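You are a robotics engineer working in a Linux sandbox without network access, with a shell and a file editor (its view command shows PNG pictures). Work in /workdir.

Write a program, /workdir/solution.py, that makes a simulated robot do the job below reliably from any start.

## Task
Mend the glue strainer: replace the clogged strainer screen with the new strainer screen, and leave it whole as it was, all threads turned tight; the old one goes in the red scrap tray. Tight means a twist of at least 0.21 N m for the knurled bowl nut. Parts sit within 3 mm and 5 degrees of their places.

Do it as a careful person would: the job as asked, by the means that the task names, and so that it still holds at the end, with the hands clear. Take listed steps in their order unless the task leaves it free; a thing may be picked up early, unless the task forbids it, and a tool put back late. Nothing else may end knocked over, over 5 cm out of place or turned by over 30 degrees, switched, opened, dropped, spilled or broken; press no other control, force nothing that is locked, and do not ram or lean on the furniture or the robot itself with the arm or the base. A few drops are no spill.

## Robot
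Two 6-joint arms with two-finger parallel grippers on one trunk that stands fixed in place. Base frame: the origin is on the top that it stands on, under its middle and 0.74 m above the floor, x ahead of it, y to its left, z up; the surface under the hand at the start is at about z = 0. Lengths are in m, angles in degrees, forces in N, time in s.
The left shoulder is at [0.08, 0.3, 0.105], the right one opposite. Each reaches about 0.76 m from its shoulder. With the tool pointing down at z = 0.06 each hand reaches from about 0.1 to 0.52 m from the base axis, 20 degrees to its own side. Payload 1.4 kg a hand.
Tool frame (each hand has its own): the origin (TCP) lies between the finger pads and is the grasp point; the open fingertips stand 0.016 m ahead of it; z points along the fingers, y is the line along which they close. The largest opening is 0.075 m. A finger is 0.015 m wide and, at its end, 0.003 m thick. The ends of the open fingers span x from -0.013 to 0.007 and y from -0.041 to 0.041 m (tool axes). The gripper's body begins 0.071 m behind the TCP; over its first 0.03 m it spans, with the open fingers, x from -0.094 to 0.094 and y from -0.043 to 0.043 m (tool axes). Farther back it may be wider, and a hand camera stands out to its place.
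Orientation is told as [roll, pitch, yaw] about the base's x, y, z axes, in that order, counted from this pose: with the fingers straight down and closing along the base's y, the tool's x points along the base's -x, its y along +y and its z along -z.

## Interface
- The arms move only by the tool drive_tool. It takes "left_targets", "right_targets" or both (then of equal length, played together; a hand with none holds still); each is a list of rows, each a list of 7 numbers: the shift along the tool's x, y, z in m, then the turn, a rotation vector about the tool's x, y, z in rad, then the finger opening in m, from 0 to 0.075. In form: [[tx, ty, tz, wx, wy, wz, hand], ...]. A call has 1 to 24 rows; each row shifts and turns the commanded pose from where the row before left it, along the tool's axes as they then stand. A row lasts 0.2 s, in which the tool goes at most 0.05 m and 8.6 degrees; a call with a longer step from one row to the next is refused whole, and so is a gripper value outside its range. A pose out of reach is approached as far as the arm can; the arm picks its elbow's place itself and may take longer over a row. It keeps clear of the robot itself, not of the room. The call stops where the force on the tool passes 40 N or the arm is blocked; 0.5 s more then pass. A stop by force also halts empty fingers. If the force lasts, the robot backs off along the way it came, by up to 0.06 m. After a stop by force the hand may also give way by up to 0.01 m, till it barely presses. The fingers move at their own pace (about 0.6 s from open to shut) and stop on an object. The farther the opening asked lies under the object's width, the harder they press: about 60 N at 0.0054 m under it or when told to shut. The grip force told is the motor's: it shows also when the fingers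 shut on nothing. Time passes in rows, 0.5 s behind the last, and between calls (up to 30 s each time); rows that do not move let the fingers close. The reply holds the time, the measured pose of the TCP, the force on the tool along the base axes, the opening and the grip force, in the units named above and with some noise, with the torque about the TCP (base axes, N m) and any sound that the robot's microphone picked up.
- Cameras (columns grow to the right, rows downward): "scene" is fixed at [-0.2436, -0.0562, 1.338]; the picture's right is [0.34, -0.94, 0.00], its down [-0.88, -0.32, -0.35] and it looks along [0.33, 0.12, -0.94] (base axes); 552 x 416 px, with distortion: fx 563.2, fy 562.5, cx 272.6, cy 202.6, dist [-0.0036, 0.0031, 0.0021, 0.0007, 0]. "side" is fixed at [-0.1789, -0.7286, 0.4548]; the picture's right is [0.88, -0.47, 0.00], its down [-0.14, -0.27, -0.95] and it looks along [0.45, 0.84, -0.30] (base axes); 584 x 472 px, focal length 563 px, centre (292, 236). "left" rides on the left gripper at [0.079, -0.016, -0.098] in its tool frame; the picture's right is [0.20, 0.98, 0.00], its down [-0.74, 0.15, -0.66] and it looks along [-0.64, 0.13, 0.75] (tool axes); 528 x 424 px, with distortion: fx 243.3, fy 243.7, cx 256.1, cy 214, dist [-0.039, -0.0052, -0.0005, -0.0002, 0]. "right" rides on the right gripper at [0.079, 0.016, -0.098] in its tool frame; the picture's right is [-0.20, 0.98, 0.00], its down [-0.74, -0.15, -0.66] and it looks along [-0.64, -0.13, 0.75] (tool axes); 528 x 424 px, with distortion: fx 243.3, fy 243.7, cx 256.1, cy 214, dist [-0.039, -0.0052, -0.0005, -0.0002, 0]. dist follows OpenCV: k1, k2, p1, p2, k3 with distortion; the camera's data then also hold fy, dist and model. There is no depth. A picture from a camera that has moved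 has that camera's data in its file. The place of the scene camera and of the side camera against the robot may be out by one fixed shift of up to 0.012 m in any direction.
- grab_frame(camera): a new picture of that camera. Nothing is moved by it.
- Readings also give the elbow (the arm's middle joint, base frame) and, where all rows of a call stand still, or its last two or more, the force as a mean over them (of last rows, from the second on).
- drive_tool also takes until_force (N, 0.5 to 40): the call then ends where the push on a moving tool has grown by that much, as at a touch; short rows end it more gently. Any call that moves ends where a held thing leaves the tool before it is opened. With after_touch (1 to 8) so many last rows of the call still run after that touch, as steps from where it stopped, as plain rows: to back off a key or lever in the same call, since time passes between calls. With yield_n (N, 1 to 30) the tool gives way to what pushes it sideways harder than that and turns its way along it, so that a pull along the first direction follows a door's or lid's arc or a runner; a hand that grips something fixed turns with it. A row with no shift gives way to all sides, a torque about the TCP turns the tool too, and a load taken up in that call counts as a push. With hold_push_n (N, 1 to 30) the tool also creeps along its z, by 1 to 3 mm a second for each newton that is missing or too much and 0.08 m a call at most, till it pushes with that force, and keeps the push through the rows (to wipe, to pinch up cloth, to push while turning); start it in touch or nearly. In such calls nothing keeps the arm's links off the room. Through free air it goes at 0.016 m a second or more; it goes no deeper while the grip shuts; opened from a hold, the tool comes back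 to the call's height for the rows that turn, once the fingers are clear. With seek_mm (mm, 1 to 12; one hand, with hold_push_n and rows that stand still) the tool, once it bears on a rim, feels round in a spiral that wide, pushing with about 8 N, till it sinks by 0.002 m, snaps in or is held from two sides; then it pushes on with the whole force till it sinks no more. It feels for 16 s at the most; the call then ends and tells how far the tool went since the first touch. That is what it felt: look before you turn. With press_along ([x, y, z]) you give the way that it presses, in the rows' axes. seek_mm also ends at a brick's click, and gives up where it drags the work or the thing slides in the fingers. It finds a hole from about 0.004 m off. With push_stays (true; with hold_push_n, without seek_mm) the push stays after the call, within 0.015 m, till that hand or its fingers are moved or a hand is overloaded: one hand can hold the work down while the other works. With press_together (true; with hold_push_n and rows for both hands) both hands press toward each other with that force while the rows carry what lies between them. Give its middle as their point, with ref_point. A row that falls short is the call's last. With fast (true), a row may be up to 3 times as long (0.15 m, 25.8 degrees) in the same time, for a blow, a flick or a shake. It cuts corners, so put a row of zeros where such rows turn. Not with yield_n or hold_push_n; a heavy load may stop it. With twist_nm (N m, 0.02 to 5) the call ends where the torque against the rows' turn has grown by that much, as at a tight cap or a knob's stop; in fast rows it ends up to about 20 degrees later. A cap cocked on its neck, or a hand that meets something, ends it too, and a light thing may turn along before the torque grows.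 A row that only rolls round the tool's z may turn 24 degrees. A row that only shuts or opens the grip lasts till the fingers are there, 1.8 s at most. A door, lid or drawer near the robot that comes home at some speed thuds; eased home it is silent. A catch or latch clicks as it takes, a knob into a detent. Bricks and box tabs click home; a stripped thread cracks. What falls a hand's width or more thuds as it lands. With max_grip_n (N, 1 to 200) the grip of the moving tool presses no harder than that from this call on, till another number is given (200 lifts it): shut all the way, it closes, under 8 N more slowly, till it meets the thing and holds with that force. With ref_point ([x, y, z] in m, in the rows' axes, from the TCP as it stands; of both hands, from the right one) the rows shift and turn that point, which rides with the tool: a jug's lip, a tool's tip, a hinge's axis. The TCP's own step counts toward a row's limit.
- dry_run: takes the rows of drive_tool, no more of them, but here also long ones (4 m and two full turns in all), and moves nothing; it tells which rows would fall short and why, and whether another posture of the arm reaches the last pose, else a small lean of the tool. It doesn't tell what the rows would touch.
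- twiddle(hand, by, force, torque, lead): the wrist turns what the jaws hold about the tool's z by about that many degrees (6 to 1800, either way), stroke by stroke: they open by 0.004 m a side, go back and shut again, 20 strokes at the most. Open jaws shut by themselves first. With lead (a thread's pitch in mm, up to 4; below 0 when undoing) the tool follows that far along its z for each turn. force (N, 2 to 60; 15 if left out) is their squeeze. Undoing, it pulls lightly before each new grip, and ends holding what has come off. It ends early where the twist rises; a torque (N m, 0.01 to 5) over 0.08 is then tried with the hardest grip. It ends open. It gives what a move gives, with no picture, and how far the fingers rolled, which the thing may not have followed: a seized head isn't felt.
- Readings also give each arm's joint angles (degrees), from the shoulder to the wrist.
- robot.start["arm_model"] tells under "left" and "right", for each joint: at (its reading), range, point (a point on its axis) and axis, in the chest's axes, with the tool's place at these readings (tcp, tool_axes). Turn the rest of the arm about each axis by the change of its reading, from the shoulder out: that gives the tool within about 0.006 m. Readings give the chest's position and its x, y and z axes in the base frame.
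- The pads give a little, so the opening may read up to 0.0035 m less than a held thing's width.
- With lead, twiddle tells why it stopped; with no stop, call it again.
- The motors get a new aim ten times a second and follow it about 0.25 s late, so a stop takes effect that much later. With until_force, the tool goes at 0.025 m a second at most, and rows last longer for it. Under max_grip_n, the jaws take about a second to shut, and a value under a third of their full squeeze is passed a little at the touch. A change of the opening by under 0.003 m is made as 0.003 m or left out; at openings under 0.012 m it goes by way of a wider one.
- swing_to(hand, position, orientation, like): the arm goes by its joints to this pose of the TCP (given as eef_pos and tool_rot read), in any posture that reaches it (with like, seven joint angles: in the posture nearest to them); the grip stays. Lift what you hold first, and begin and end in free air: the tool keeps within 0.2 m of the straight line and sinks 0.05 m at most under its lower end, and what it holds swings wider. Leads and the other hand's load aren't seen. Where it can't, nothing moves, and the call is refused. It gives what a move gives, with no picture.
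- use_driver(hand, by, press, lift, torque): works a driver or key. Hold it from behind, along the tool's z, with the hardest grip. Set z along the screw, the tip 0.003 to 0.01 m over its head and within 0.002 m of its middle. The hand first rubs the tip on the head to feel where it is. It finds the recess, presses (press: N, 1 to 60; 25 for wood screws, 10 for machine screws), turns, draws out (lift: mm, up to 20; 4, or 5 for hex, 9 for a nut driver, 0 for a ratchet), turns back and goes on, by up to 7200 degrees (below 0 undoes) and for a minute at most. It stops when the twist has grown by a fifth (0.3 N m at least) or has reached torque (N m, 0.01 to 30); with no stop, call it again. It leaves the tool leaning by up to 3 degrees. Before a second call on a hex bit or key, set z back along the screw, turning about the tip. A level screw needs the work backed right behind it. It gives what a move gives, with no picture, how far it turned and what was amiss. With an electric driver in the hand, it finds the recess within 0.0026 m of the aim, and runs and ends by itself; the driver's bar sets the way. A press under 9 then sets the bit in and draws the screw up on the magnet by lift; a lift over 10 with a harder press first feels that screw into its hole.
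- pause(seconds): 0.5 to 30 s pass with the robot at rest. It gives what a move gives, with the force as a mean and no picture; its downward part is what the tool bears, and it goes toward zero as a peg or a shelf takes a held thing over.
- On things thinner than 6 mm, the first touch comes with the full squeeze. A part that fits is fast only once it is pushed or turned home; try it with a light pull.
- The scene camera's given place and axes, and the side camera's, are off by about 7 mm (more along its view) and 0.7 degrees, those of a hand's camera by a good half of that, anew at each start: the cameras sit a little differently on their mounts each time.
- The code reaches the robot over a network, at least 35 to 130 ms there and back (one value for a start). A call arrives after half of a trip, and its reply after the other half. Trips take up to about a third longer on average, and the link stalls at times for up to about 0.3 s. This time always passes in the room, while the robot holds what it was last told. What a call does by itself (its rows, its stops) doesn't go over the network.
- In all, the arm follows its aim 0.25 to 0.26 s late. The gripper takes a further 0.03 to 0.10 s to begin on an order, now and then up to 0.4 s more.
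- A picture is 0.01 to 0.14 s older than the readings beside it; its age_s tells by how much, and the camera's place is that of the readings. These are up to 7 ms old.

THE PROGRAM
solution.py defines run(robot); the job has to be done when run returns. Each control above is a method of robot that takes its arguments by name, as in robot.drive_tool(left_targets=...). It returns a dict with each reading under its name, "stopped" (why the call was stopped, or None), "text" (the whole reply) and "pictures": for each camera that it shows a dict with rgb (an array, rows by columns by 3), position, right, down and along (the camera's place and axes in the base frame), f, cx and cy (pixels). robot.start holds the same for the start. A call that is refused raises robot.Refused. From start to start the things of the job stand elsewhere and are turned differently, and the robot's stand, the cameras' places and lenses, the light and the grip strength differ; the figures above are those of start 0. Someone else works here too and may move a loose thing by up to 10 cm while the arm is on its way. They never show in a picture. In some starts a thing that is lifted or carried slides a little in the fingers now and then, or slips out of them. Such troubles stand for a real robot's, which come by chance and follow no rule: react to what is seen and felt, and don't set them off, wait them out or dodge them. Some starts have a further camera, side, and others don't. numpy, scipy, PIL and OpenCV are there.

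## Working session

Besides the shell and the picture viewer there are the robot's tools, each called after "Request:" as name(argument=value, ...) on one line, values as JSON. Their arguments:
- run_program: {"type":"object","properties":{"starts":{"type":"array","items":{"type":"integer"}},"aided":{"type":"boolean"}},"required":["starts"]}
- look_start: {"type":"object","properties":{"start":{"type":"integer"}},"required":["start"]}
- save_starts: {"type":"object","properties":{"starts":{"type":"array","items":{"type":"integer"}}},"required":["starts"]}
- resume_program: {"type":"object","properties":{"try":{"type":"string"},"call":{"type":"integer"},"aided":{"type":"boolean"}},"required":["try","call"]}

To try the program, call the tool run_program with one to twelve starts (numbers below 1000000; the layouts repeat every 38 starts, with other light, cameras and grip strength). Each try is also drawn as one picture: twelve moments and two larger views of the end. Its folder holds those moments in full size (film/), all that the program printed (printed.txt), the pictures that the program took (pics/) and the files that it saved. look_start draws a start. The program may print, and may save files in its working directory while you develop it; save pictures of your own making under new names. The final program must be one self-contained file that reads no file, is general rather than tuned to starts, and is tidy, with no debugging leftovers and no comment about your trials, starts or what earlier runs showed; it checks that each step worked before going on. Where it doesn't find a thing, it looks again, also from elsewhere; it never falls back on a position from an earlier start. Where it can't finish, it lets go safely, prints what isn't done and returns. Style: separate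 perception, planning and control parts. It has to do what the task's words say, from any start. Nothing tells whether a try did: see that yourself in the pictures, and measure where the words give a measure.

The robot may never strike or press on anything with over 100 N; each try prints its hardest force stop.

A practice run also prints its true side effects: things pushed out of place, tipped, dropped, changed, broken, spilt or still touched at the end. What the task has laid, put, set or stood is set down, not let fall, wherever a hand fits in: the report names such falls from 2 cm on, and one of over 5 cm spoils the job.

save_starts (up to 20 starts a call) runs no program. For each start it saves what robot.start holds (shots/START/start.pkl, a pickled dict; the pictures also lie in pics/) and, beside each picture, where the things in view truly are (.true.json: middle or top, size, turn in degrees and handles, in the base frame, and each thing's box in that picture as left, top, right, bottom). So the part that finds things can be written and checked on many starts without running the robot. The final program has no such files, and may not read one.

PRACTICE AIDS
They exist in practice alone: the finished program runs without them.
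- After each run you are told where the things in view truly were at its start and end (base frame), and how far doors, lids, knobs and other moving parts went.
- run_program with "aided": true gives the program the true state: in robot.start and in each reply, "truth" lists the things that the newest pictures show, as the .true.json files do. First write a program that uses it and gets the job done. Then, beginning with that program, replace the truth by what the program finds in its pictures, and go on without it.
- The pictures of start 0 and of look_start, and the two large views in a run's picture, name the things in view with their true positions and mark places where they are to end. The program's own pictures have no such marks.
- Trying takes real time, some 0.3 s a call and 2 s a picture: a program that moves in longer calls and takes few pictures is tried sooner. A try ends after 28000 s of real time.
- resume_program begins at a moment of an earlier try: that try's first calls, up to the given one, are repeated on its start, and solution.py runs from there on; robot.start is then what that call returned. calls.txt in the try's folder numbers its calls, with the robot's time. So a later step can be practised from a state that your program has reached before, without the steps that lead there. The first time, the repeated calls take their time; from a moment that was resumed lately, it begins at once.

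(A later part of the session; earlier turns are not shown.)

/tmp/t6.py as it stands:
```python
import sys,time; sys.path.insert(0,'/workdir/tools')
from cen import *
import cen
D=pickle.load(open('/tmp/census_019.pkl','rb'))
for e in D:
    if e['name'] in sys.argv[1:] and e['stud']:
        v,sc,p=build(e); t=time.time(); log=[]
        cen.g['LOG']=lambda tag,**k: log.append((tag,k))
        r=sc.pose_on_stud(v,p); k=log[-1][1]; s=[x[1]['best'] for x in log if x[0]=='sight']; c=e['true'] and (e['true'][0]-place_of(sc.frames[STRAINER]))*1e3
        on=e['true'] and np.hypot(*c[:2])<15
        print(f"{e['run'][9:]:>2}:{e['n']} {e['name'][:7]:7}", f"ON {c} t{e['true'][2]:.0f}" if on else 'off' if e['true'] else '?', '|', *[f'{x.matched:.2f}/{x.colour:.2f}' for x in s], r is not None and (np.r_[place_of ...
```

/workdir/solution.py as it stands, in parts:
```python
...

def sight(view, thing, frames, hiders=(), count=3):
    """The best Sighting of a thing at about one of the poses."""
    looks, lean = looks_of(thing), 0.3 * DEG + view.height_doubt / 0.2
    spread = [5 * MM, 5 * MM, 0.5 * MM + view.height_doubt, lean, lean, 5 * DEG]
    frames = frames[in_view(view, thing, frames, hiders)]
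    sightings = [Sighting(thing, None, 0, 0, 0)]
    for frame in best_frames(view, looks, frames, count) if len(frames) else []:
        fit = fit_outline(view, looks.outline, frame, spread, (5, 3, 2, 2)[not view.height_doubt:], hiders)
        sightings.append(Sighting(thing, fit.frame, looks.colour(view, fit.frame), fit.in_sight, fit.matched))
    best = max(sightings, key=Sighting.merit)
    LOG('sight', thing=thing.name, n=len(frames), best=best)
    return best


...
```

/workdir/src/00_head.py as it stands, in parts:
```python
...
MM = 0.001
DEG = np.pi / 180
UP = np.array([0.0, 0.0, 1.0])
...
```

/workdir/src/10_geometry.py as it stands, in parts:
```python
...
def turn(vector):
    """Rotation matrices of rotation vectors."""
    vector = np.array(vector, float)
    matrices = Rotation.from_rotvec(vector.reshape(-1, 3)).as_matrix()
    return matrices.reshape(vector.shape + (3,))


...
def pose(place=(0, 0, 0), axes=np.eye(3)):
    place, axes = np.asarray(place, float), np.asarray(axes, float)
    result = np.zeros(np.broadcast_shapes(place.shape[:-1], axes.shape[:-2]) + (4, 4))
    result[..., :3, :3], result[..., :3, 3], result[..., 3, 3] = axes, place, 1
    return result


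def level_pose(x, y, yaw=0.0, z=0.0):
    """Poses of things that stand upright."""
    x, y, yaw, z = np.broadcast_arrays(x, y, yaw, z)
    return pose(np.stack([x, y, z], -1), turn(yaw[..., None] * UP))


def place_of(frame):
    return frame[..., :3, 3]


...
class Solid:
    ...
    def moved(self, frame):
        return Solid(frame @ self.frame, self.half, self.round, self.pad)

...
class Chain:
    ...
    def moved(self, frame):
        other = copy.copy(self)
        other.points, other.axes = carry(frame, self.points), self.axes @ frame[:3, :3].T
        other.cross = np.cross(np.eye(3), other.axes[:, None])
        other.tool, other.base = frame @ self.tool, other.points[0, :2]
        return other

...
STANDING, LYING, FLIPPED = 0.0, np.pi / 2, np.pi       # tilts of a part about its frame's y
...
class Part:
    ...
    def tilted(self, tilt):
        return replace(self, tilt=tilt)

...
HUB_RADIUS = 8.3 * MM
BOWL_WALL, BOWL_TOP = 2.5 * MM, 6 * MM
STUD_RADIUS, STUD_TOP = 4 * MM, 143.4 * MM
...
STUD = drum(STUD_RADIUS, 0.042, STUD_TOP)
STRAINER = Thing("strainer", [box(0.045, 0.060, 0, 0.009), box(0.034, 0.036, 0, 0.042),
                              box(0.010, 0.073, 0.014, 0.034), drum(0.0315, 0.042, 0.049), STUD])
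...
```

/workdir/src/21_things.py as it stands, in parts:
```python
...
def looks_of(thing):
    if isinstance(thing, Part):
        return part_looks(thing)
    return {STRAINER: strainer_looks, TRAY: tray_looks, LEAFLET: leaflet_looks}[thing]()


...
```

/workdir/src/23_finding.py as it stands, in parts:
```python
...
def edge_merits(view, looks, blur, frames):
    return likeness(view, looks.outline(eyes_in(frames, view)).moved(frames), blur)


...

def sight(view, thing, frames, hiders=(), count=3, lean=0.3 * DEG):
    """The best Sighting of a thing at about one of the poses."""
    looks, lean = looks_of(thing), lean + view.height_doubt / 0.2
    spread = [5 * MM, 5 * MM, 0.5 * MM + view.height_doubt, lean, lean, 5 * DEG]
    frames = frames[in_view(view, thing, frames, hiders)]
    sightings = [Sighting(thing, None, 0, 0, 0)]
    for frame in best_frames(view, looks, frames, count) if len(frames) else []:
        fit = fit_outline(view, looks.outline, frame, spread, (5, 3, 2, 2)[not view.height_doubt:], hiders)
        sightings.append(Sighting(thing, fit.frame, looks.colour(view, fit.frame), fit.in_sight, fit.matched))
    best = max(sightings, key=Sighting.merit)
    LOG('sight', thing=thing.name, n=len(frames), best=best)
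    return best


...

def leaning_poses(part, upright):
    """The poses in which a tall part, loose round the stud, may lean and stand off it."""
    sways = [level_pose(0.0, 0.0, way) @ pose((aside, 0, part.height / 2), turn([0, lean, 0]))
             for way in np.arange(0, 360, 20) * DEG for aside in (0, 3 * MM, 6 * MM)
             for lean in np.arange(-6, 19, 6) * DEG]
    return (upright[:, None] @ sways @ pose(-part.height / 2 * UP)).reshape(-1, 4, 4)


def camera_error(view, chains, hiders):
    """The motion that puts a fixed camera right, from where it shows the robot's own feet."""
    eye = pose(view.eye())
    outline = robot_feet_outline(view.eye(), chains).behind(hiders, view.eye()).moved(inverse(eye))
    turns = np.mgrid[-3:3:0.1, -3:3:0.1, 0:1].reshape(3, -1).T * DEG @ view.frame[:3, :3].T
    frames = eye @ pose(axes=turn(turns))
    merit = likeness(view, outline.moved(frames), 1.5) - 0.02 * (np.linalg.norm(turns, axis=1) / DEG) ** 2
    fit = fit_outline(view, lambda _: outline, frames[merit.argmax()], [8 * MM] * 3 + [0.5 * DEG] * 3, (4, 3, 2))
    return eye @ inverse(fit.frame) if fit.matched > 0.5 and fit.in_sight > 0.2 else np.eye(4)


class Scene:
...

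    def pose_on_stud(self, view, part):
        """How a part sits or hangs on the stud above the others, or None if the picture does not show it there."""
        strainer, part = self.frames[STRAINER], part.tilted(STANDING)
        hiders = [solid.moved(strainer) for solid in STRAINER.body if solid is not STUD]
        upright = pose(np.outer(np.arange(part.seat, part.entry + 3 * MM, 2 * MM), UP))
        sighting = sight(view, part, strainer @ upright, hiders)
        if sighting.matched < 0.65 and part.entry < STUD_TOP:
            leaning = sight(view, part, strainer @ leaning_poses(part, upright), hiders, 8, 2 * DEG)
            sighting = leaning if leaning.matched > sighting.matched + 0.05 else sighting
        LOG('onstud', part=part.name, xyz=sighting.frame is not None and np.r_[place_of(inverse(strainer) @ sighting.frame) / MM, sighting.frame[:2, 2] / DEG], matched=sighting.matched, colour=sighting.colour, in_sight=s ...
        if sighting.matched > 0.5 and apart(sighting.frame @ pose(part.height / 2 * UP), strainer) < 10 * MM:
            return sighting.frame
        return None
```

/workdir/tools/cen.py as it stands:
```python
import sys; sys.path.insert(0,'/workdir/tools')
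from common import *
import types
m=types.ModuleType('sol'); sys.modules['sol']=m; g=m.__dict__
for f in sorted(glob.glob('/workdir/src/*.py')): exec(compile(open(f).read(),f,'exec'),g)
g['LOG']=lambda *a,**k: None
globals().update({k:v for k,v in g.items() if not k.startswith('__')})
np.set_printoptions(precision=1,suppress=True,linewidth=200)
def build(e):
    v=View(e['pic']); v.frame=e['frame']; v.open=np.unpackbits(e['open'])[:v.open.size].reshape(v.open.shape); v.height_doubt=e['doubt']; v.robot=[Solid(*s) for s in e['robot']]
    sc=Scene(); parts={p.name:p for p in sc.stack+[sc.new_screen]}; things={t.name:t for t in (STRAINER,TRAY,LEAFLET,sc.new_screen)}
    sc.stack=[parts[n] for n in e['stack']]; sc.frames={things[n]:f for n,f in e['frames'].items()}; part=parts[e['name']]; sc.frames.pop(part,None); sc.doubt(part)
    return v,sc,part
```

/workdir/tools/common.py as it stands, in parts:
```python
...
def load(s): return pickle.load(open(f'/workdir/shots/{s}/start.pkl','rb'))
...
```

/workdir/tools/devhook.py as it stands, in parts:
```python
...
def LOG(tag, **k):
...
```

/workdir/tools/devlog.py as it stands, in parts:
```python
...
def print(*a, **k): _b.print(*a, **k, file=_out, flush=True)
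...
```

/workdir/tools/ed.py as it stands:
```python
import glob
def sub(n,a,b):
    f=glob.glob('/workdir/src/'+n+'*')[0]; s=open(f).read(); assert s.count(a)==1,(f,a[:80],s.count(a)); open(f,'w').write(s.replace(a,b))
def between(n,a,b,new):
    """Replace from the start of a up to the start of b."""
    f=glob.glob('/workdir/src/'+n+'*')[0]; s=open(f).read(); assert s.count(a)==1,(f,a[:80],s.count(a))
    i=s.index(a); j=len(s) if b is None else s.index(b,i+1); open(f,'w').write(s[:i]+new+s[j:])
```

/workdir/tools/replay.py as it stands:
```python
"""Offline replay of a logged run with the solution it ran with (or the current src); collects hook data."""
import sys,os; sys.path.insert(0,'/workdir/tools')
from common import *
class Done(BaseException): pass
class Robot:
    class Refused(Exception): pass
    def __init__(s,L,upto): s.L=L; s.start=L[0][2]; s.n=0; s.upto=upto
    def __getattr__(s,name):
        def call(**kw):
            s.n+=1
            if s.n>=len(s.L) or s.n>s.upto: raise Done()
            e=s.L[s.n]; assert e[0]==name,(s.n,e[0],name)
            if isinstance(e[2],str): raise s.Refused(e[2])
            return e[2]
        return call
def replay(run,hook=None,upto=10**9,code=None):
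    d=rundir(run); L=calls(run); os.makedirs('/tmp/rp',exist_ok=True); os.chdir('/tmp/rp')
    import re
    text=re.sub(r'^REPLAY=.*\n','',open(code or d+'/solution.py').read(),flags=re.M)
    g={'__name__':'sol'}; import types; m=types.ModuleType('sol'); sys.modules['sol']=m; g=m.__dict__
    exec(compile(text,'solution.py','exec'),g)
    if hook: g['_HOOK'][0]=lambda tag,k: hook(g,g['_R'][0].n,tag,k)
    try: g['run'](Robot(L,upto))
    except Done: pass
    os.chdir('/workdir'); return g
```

View /workdir/view/m.png

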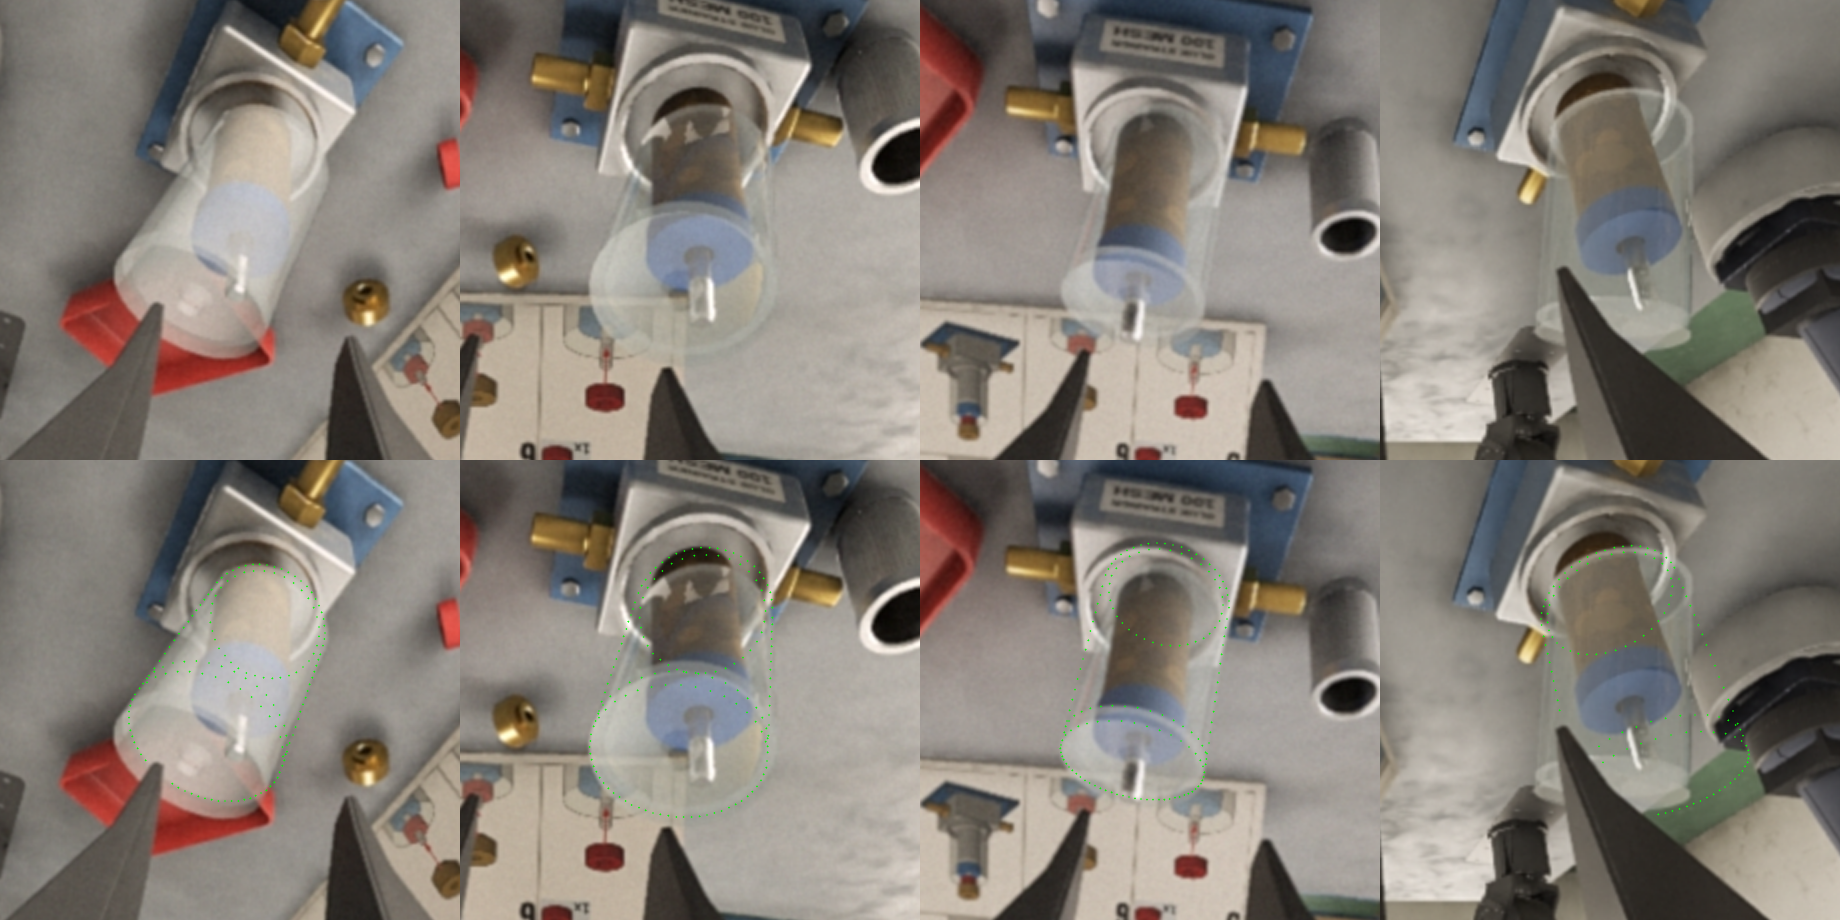

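```bash
cd /workdir && export OMP_NUM_THREADS=1 && python /tmp/t6.py "clogged screen" "new screen" | grep -v "off | 0.00/0.00 0.00"; python /tmp/t6.py nut collar retainer | grep -v "off | 0.00/0.00 F"; cat tools/vis.py | head -30; cat /tmp/c3.py
```

```text
12:257 clogged ? | 0.80/0.93 [ 0.6 -1.1 71.6 -0.7  1. ] 0.1s
12:259 clogged ? | 0.90/0.88 [ 1.8 -0.9 72.2 -1.6  0.3] 0.1s
12:285 new scr ? | 0.92/-0.22 [ 1.2 -1.  72.2 -1.5  0.9] 0.1s
12:287 new scr ? | 0.80/-0.24 [-1.2 -2.2 71.7  0.1  0.5] 0.1s
14:249 clogged ? | 0.88/0.94 [-0.3  0.4 73.7 -0.6  0.6] 0.1s
14:251 clogged ? | 0.84/0.90 [ 1.6 -0.5 71.7 -0.8 -0.2] 0.1s
14:282 new scr ? | 0.83/-0.20 [ 0.5 -0.5 71.9 -1.2  0.4] 0.1s
14:284 new scr ? | 0.86/-0.26 [ 0.7  0.5 71.6 -1.  -0.5] 0.1s
 2:222 clogged ? | 0.83/0.92 [ 2.2 -0.5 71.5 -1.3  0.1] 0.1s
 2:224 clogged ? | 0.89/1.00 [-0.9 -0.9 71.4  0.5  0.6] 0.1s
 2:252 new scr ? | 0.87/-0.26 [ 2.3 -1.  71.3 -1.3  0.9] 0.1s
 2:254 new scr ? | 0.93/-0.21 [ 0.9  1.4 71.7 -0.7 -1.3] 0.1s
24:247 clogged off | 0.18/-0.03 0.31/0.11 False 0.2s
24:249 clogged off | 0.10/-0.01 0.31/0.13 False 0.2s
24:280 new scr off | 0.16/0.05 0.26/0.18 False 0.2s
24:282 new scr off | 0.23/0.14 0.36/0.30 False 0.2s
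25:250 clogged off | 0.09/0.00 0.28/0.01 False 0.2s
25:252 clogged off | 0.07/0.00 0.15/0.00 False 0.2s
25:284 new scr off | 0.31/-0.05 0.33/0.37 False 0.2s
25:287 new scr off | 0.18/0.02 0.27/0.00 False 0.2s
 3:250 clogged ON [ 0.5  0.5 73. ] t0 | 0.91/0.97 [ 0.4  0.3 73.1 -0.4  0.7] 0.1s
 3:252 clogged ON [ 0.5  0.5 73. ] t0 | 0.93/0.92 [ 2.4 -1.  71.9 -0.9  0.4] 0.1s
30:251 clogged ? | 0.84/0.92 [ 1.  -0.2 72.5 -1.3  0.6] 0.1s
30:253 clogged ? | 0.81/1.01 [-0.8 -1.2 71.8  0.5  0.7] 0.0s
30:281 new scr ? | 0.88/-0.18 [ 1.3 -0.3 71.1 -1.1  0.4] 0.0s
30:283 new scr ? | 0.74/-0.18 [ 0.2  0.  72.3 -0.4 -0.2] 0.0s
 4:241 clogged off | 0.11/0.01 0.39/0.09 False 0.2s
 4:244 clogged off | 0.09/0.00 0.19/0.02 False 0.2s
 4:279 new scr off | 0.31/0.00 0.36/0.23 False 0.2s
 4:281 new scr off | 0.36/-0.06 0.34/0.12 False 0.2s
12:117 nut     off | 0.22/0.00 False 0.1s
12:119 nut     off | 0.33/0.02 False 0.1s
12:149 collar  off | 0.20/0.35 False 0.1s
12:151 collar  off | 0.42/0.00 False 0.1s
12:230 retaine ? | 0.27/0.00 False 0.1s
12:232 retaine ? | 0.36/0.15 False 0.1s
14:119 nut     off | 0.11/0.03 False 0.1s
14:121 nut     off | 0.31/0.12 False 0.1s
14:154 collar  off | 0.14/0.00 False 0.1s
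14:156 collar  off | 0.23/0.00 False 0.1s
14:221 retaine ? | 0.23/0.00 False 0.1s
14:223 retaine ? | 0.24/0.00 False 0.1s
 2:108 nut     ? | 0.09/0.00 False 0.1s
 2:110 nut     ? | 0.18/0.07 False 0.1s
 2:137 collar  ? | 0.12/0.00 False 0.1s
 2:139 collar  ? | 0.16/0.00 False 0.1s
 2:195 retaine ? | 0.22/-0.04 False 0.1s
 2:197 retaine ? | 0.20/0.00 False 0.1s
24:100 nut     off | 0.13/0.00 False 0.1s
24:102 nut     off | 0.16/0.00 False 0.1s
24:134 collar  off | 0.12/0.00 False 0.1s
24:136 collar  off | 0.21/0.00 False 0.1s
24:201 retaine ON [ -0.2  -0.  110. ] t0 | 0.85/0.89 [ -0.1  -0.4 108.8  -0.    0.1] 0.1s
24:203 retaine ON [ -0.2  -0.  110. ] t0 | 0.94/0.98 [  0.1  -0.4 109.1  -0.1  -0.3] 0.1s
25:119 nut     off | 0.17/0.02 False 0.1s
25:121 nut     off | 0.21/0.18 False 0.0s
25:155 collar  ? | 0.15/0.00 False 0.1s
25:157 collar  ? | 0.12/0.00 False 0.1s
25:217 retaine off | 0.34/0.00 False 0.1s
25:219 retaine off | 0.16/0.00 False 0.1s
26:103 nut     off | 0.14/0.00 False 0.1s
26:105 nut     off | 0.20/0.00 False 0.1s
26:135 collar  off | 0.09/-0.07 False 0.0s
26:137 collar  off | 0.22/0.00 False 0.1s
28:100 nut     off | 0.15/0.01 False 0.1s
28:102 nut     off | 0.22/0.00 False 0.1s
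28:132 collar  off | 0.15/0.02 False 0.1s
28:134 collar  off | 0.16/0.00 False 0.1s
 3:114 nut     off | 0.18/0.00 False 0.1s
 3:116 nut     off | 0.25/0.23 False 0.0s
 3:148 collar  off | 0.13/0.00 False 0.1s
 3:150 collar  off | 0.30/0.00 False 0.1s
 3:216 retaine off | 0.24/-0.04 False 0.1s
 3:218 retaine off | 0.28/0.00 False 0.1s
30:128 nut     off | 0.15/0.06 False 0.1s
30:130 nut     off | 0.16/0.00 False 0.1s
30:160 collar  off | 0.14/0.00 False 0.1s
30:162 collar  off | 0.20/0.00 False 0.1s
30:221 retaine ? | 0.16/0.00 False 0.1s
30:223 retaine ? | 0.23/0.00 False 0.1s
 4:103 nut     off | 0.14/0.00 False 0.0s
 4:105 nut     off | 0.12/0.31 False 0.1s
 4:141 collar  off | 0.25/0.00 False 0.1s
 4:143 collar  off | 0.26/0.00 False 0.1s
 4:208 retaine off | 0.21/0.00 False 0.1s
 4:210 retaine off | 0.24/0.00 False 0.1s
 5:100 nut     ON [  0.6  -0.8 149. ] t0 | 0.86/1.03 [  1.5   0.3 148.6  -0.1   0.4] 0.1s
 5:102 nut     ON [  0.6  -0.8 149. ] t0 | 0.92/1.01 [ -0.7  -0.4 149.6  -0.6   0.1] 0.1s
 6:104 nut     off | 0.18/0.01 False 0.1s
 6:106 nut     off | 0.25/0.00 False 0.0s
 6:137 collar  off | 0.23/0.00 False 0.1s
 6:139 collar  off | 0.18/0.00 False 0.1s
import sys; sys.path.insert(0,'/workdir/tools')
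from common import *
def draw(view,outlines,sc=2,box=None,im=None):
    if im is None: im=cv2.resize(np.clip(view.rgb,0,255).astype(np.uint8),None,fx=sc,fy=sc,interpolation=cv2.INTER_CUBIC)
    for o in outlines:
        px=view.pixels(o.points); ok=(o.weight[:,0]>0)&(view.at(view.open,px)>0)
        for u in px[ok]: cv2.circle(im,tuple(((u+.5)*sc-.5).round().astype(int).tolist()),1 if sc>2 else 0,(0,255,0),-1)
    if box is not None:
        x0,y0,w,h=[int(b*sc) for b in box]; im=cv2.copyMakeBorder(im,900,900,900,900,0)[y0+900:y0+900+h,x0+900:x0+900+w]
    return im
"""Collect the census pictures with their true camera frames."""
import sys,re; sys.path.insert(0,'/workdir/tools')
from replay import *
out=[]
for d in sorted(glob.glob('/workdir/runs/'+sys.argv[1]+'_*')):
    run=d.split('/')[-1]; box={}
    def hook(g,n,tag,k):
        if tag=='grip': raise Done()
    g=replay(run,hook); job=g['_D']['job']; L=calls(run); lines=open(d+'/out.txt').read().splitlines()
    rest={}
    for l in lines:
        m=re.match(r'REST ([a-z ]+) \[(.*?)\] y(-?\d+) t(\d+)',l)
        if m: rest[m[1]]=(np.array(m[2].split(),float)/1e3,float(m[3]),float(m[4]))
    order=['nut','collar','bowl','retainer','clogged screen']; parts={p.name:p for p in job.scene.stack+[job.scene.new_screen]}; cnt={}
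    for l in lines:
        m=re.match(r'LOOK (\d+) (.*)',l)
        if not m: continue
        n,name=int(m[1]),m[2]; cam=L[n][1]['camera']; k=cnt[name]=cnt.get(name,0)+1
        last=next(L[i][2] for i in range(n,0,-1) if L[i][0]=='drive_tool')
        for a in job.arms: a.take_reading(last)
        class Stub:
            def grab_frame(s,camera): return L[n][2]
        job.cameras.robot=Stub(); stack=[parts[x] for x in order[::-1][:4-order.index(name)]] if name in order else []
        if cam in('left','right'):
            arm=[a for a in job.arms if a.side==cam][0]; v=job.cameras.hand(arm)
            if k<=2: g['learn_strainer'](arm.model,v,arm.read,stack)
        else: v=job.cameras.fixed(cam)
        out.append(dict(run=run,n=n,name=name,cam=cam,stud=k<=2,true=rest.get(name),pic=L[n][2]['pictures'][cam],frame=v.frame,open=np.packbits(v.open),doubt=v.height_doubt,
            robot=[(s.frame,s.half,s.round,s.pad) for s in v.robot],stack=[p.name for p in stack],frames={t.name:f for t,f in job.scene.frames.items()}))
    print(run,len(out),flush=True)
pickle.dump(out,open('/tmp/census_'+sys.argv[1]+'.pkl','wb'))
```

```bash
cd /workdir && export OMP_NUM_THREADS=1 && cat > /tmp/e.py <<'EOF'
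import sys; sys.path.insert(0,'/workdir/tools')
from ed import *
between('23','def leaning_poses','def camera_error','''def caught_poses(bowl):
    """The poses, from the strainer, in which the bowl may be caught askew with its rim against the screen.

    Either the stud has come through its hole, or its top rests on the stud's tip beside the hole.
    """
    depth, poses = bowl.height - BOWL_TOP, []
    rests = [(0, bowl.seat + depth + lift) for lift in (3 * MM, 6 * MM)]
    for aside, height in rests + [(aside, STUD_TOP) for aside in np.arange(5, 21, 1.5) * MM]:
        lean = turn([0, np.arcsin((aside + BOWL_PLAY) / depth), 0])
        poses.append(pose(height * UP, lean) @ pose((aside, 0, -depth)))
    return (level_pose(0.0, 0.0, np.arange(0, 360, 6) * DEG)[:, None] @ poses).reshape(-1, 4, 4)


''')
sub('10','BOWL_WALL, BOWL_TOP = 2.5 * MM, 6 * MM','BOWL_WALL, BOWL_TOP, BOWL_PLAY = 2.5 * MM, 6 * MM, 7.7 * MM      # the play is that round the screen')
between('23','    def pose_on_stud',None,'''    def sightings_on_stud(self, view, part):
        """How well a part fits on the stud above the others: upright, and askew if it can be."""
        strainer, part = self.frames[STRAINER], part.tilted(STANDING)
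        hiders = [solid.moved(strainer) for solid in STRAINER.body if solid is not STUD]
        upright = pose(np.outer(np.arange(part.seat, part.entry + 3 * MM, 2 * MM), UP))
        sightings = [sight(view, part, strainer @ upright, hiders)]
        if part.tint == "glassy":
            sightings.append(sight(view, part, strainer @ caught_poses(part), hiders, 6))
        return sightings
''')
EOF
python /tmp/e.py && cat > /tmp/t6.py <<'EOF'
import sys,time; sys.path.insert(0,'/workdir/tools')
from cen import *
import cen
D=pickle.load(open('/tmp/census_019.pkl','rb'))
for e in D:
    if e['name'] in sys.argv[1:] and e['stud']:
        v,sc,p=build(e); t=time.time()
        s=sc.sightings_on_stud(v,p); c=e['true'] and (e['true'][0]-place_of(sc.frames[STRAINER]))*1e3
        on=e['true'] and np.hypot(*c[:2])<15
        S=sc.frames[STRAINER]; fr=S@caught_poses(p); lk=looks_of(p); m=edge_merits(v,lk,1.5,fr); m1=edge_merits(v,lk,1.0,fr); col=lk.colour(v,fr); f=lambda r: np.r_[(place_of(r@pose(p.height/2*UP))-place_of(S))*1e3,r[:2,2]/DEG]
        print(f"{e['run'][9:]:>2}:{e['n']}", f"ON {c} t{e['true'][2]:.0f}" if on else 'off' if e['true'] else '?', '|', *[f'{x.matched:.2f}/{x.colour:.2f}' for x in s], s[-1].frame is not None and f(s[-1].frame),f'edge {m.max():.2f} {m1.max():.2f} col {col[m1.argmax()]:.2f}',f(fr[m1.argmax()]),flush=True)
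EOF
python /tmp/t6.py bowl
```

```text
12:182 ON [ 0.5 -0.4 83. ] t0 | 0.91/0.55 0.90/0.70 [ 1.1 -2.3 82.1 -1.5  1.7] edge 0.65 0.63 col 0.40 [-1.8  3.1 86.2  2.9 -5. ]
12:184 ON [ 0.5 -0.4 83. ] t0 | 0.72/0.62 0.76/0.52 [ 5.4 -2.5 82.5 -5.   1.8] edge 0.33 0.34 col 0.64 [-3.5 -0.4 86.2  5.8  0.6]
14:187 off | 0.00/0.00 0.00/0.00 False edge 0.32 0.31 col -0.66 [-2.6  2.4 89.2  4.3 -3.9]
14:189 off | 0.00/0.00 0.00/0.00 False edge 0.24 0.22 col -0.54 [ 2.1  2.9 89.2 -3.4 -4.7]
 2:166 off | 0.00/0.00 0.00/0.00 False edge 0.31 0.30 col -0.63 [-2.6  2.4 89.2  4.3 -3.9]
 2:168 off | 0.00/0.00 0.20/-0.16 [-0.1 -5.8 86.6 -0.7  6.1] edge 0.36 0.34 col -0.21 [-1.1 -3.4 89.2  1.8  5.5]
24:168 off | 0.00/0.00 0.00/0.00 False edge 0.31 0.29 col -0.59 [-1.8  3.1 86.2  2.9 -5. ]
24:170 off | 0.00/0.00 0.00/0.00 False edge 0.36 0.34 col -0.28 [ 1.8  3.1 89.2 -2.9 -5. ]
25:184 off | 0.00/0.00 0.20/0.52 [ -4.3   0.5 106.1 -16.    1.4] edge 0.35 0.33 col -1.38 [  0.9  -0.2 108.1  -9.4   1.9]
25:186 off | 0.00/0.00 0.21/-0.15 [ 3.3  2.5 85.8 -5.  -2.7] edge 0.33 0.31 col -0.34 [ 1.8  3.1 86.2 -2.9 -5. ]
26:169 ON [ -2.6  -3.7 106. ] t17 | 0.32/0.13 0.74/0.28 [ -3.3  -3.2 106.4 -12.2 -11.5] edge 0.61 0.60 col 0.30 [ -3.2  -3.5 104.8 -12.6 -13.7]
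26:171 ON [ -2.6  -3.7 106. ] t17 | 0.28/0.30 0.64/0.18 [ -4.4  -4.3 106.8 -12.3 -11.7] edge 0.38 0.36 col 0.23 [ -2.8  -3.  105.3 -11.8 -12.9]
28:164 ON [ 1.7  3.1 89. ] t6 | 0.83/0.68 0.88/0.67 [ 1.7  3.  87.6 -2.9 -3.8] edge 0.72 0.69 col 0.51 [-0.4  3.5 86.2  0.6 -5.8]
28:166 ON [ 1.7  3.1 89. ] t6 | 0.47/0.28 0.46/0.46 [-6.3  1.3 88.3  4.2 -2.7] edge 0.47 0.44 col 0.44 [-3.5 -0.4 86.2  5.8  0.6]
 3:181 off | 0.00/0.00 0.00/0.00 False edge 0.48 0.46 col -1.88 [  0.8  -4.  105.3   3.6 -17.1]
 3:183 off | 0.23/-0.18 0.28/-0.02 [-9.1  3.6 89.7  2.6 -3.9] edge 0.32 0.32 col -0.11 [-3.5  0.7 89.2  5.7 -1.2]
30:192 ? | 0.00/0.00 0.00/0.00 False edge 0.26 0.24 col -0.41 [-0.8  3.5 89.2  1.2 -5.7]
30:194 ? | 0.29/-0.00 0.27/0.16 [ -3.   -0.5 111.   11.4   0.5] edge 0.19 0.21 col -0.16 [-2.4 -2.6 89.2  3.9  4.3]
 4:175 off | 0.39/-0.16 0.22/0.05 [ -3.6  -0.1 106.8 -15.    1.4] edge 0.51 0.48 col -0.51 [-1.4 -3.2 86.2  2.3  5.3]
 4:177 off | 0.00/0.00 0.22/-0.19 [ 2.8  2.6 84.8 -1.9 -5.5] edge 0.31 0.30 col -0.20 [ 2.6  2.4 86.2 -4.3 -3.9]
 6:170 ON [  2.9   4.9 105. ] t19 | 0.46/0.09 0.70/0.17 [  1.4   4.6 106.    5.2  17.1] edge 0.52 0.52 col 0.19 [  1.4   4.5 104.8   5.7  17.7]
 6:172 ON [  2.9   4.9 105. ] t19 | 0.38/0.20 0.33/0.19 [ -2.    2.  105.6  -5.4   9. ] edge 0.48 0.50 col 0.22 [  1.4   4.5 104.8   5.7  17.7]
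```

```bash
cd /workdir && export OMP_NUM_THREADS=1 && cat > /tmp/e.py <<'EOF'
import sys; sys.path.insert(0,'/workdir/tools')
from ed import *
between('23','    def sightings_on_stud',None,'''    def pose_on_stud(self, views, part):
        """How a part sits or hangs on the stud above the others, or None if the pictures do not show it there."""
        strainer, part = self.frames[STRAINER], part.tilted(STANDING)
        looks, hiders = looks_of(part), [solid.moved(strainer) for solid in STRAINER.body if solid is not STUD]
        frames = pose(np.outer(np.arange(part.seat, part.entry + 3 * MM, MM), UP))
        frames = strainer @ (np.concatenate([frames, caught_poses(part)]) if part.tint == "glassy" else frames)
        merit = sum(edge_merits(view, looks, 1.5, frames) + np.minimum(looks.colour(view, frames), 0.15)
                    for view in views)
        best = frames[merit.argmax()]
        sightings = [sight(view, part, best[None], hiders) for view in views]
        LOG('onstud', part=part.name, xyz=np.r_[(place_of(best @ pose(part.height / 2 * UP)) - place_of(strainer)) / MM, best[:2, 2] / DEG], merit=merit.max() / len(views), fits=[f'{s.matched:.2f}/{s.colour:.2f}' for s in sightings])
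        return best if any(each.matched > 0.55 and each.colour > -0.1 for each in sightings) else None
''')
sub('23','''def sight(view, thing, frames, hiders=(), count=3, lean=0.3 * DEG):''','''def sight(view, thing, frames, hiders=(), count=3):''')
sub('23','lean + view.height_doubt / 0.2','0.3 * DEG + view.height_doubt / 0.2')
EOF
python /tmp/e.py && cat > /tmp/t6.py <<'EOF'
import sys,time; sys.path.insert(0,'/workdir/tools')
from cen import *
import cen
D=[e for e in pickle.load(open('/tmp/census_019.pkl','rb')) if e['stud'] and (e['name'] in sys.argv[1:] or len(sys.argv)==1)]
for e,e2 in zip(D[::2],D[1::2]):
        v,sc,p=build(e); v2=build(e2)[0]; log=[]; cen.g['LOG']=lambda tag,**k: log.append((tag,k))
        r=sc.pose_on_stud([v,v2],p); k=log[-1][1]; c=e['true'] and (e['true'][0]-place_of(sc.frames[STRAINER]))*1e3
        on=e['true'] and np.hypot(*c[:2])<15
        if on or r is not None or k['merit']>0.25: print(f"{e['run'][9:]:>2}:{e['n']}",p.name, f"ON {c} t{e['true'][2]:.0f}" if on else 'off' if e['true'] else '?', '|', r is not None,k['xyz'],f"{k['merit']:.2f}",*k['fits'],flush=True)
EOF
python /tmp/t6.py
```

```text
12:182 bowl ON [ 0.5 -0.4 83. ] t0 | True [ 0.  0. 83.  0.  0.] 0.71 0.91/0.55 0.72/0.62
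12:230 retainer ? | False [  0.    0.  138.5   0.    0. ] 0.28 0.27/0.00 0.34/0.14
12:257 clogged screen ? | True [ 0.  0. 73.  0.  0.] 0.83 0.80/0.93 0.90/0.88
12:285 new screen ? | False [ 0.  0. 73.  0.  0.] 0.41 0.92/-0.22 0.80/-0.24
14:249 clogged screen ? | True [ 0.  0. 73.  0.  0.] 0.78 0.88/0.93 0.83/0.88
14:282 new screen ? | False [ 0.  0. 73.  0.  0.] 0.46 0.83/-0.20 0.86/-0.26
 2:222 clogged screen ? | True [ 0.  0. 73.  0.  0.] 0.87 0.83/0.92 0.89/1.00
 2:252 new screen ? | False [ 0.  0. 73.  0.  0.] 0.46 0.87/-0.26 0.93/-0.21
24:201 retainer ON [ -0.2  -0.  110. ] t0 | True [  0.    0.  109.5   0.    0. ] 0.78 0.85/0.89 0.94/0.98
26:169 bowl ON [ -2.6  -3.7 106. ] t17 | True [ -2.8  -3.  105.3 -11.8 -12.9] 0.64 0.75/0.28 0.64/0.18
28:164 bowl ON [ 1.7  3.1 89. ] t6 | True [ 0.   3.5 86.2 -0.  -5.8] 0.72 0.79/0.60 0.51/0.28
 3:250 clogged screen ON [ 0.5  0.5 73. ] t0 | True [ 0.  0. 73.  0.  0.] 0.87 0.92/0.95 0.93/0.92
30:251 clogged screen ? | True [ 0.  0. 73.  0.  0.] 0.84 0.84/0.92 0.81/1.01
30:281 new screen ? | False [ 0.  0. 73.  0.  0.] 0.54 0.88/-0.18 0.73/-0.18
 5:100 nut ON [  0.6  -0.8 149. ] t0 | True [  0.   0. 150.   0.   0.] 0.80 0.86/1.03 0.92/1.01
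 6:170 bowl ON [  2.9   4.9 105. ] t19 | True [  1.4   4.5 104.8   5.7  17.7] 0.65 0.71/0.17 0.00/0.00
```

```bash
cd /workdir && export OMP_NUM_THREADS=1 && grep -h " down " runs/018_*/out.txt | sed -E 's/.*load \[ *([-0-9.]+) +([-0-9.]+) +([-0-9.]+) *\].*true \[ *([-0-9.]+) +([-0-9.]+) +([-0-9.]+).*/\3 \6/' | awk 'NF==2{printf "%.1f ", $1-$2} END{print ""}'; grep -h " down " runs/018_*/out.txt | head -5
```

```text
-0.8 0.8 0.2 -0.6 1.7 0.2 -0.3 1.2 -1.3 1.3 -0.7 -0.4 0.8 -0.6 0.1 -0.3 -1.5 0.8 -2.0 -2.7 -2.8 -2.1 -0.6 0.4 -2.5 -2.4 0.9 -0.5 0.1 0.9 -1.0 -2.4 0.7 -0.2 0.4 0.9 2.4 0.6 1.2 1.0 1.4 3.7 -0.7 -1.8 0.5 -0.4 -0.2 -2.0 -1.4 -0.7 -2.0 -1.3 -1.0 -1.1 -0.7 -1.9 -0.6 -3.8 -1.3 0.0 -1.3 -0.8 -0.9 -1.1 -0.9 -1.0 -0.6 -0.8 -0.1 -0.1 -0.7 0.0 -1.4 -0.5 -1.5 -0.5 -3.1 -1.2 -1.2 -1.6 -0.2 -0.9 -2.9 -0.4 -1.3 -1.3 -1.4 -1.8 -1.4 -3.3 -1.9 -1.5 -1.1 -1.3 -1.3 -0.5 0.4 -0.6 0.6 0.5 0.5 0.7 0.3 -1.7 -0.3 -41.3 
110 245.8  13 down tool [309.3 162.1  18.9] lag [2.  2.4 6.6 0.1] F [ 3.8 -1.3  4.7] M [0.0, 0.08, -0.07] op 0.0304 | load [311.1 159.7   8.2] tilt [-0.1  0.1] true [311. 160.   9.] y55 t0
128 268.6  15 down tool [190.   -5.9  18.4] lag [2.9 0.5 8.5 0.3] F [ 1.5 -0.4  6.4] M [0.13, 0.08, 0.02] op 0.0236 | load [190.9  -6.4   5.8] tilt [-0.1  0.4] true [191.  -6.   5.] y-73 t0
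146 296.3  17 down tool [264.5 293.3  65.8] lag [2.1 0.7 5.7 0.2] F [ 0.  -0.1  4.3] M [-0.14, 0.11, -0.06] op 0.0554 | load [267.7 295.3  41.2] tilt [-0.5  0.1] true [269. 294.  41.] y-18 t0
163 321.5  20 down tool [294.5  43.   17.7] lag [2.2 2.6 8.8 0.3] F [1.6 0.  6.1] M [0.01, 0.16, -0.01] op 0.0354 | load [295.4  40.9   5.4] tilt [ 0.  -0.1] true [295.  41.   6.] y-114 t0
183 351.1  22 down tool [ 203.6 -167.1   56.5] lag [3.2 1.1 9.1 0.1] F [ 1.5 -3.   4.7] M [0.11, 0.0, -0.04] op 0.0336 | load [ 205.2 -169.    36.7] tilt [-0.2  0.6] true [ 206. -169.   35.] y-109 t1
```

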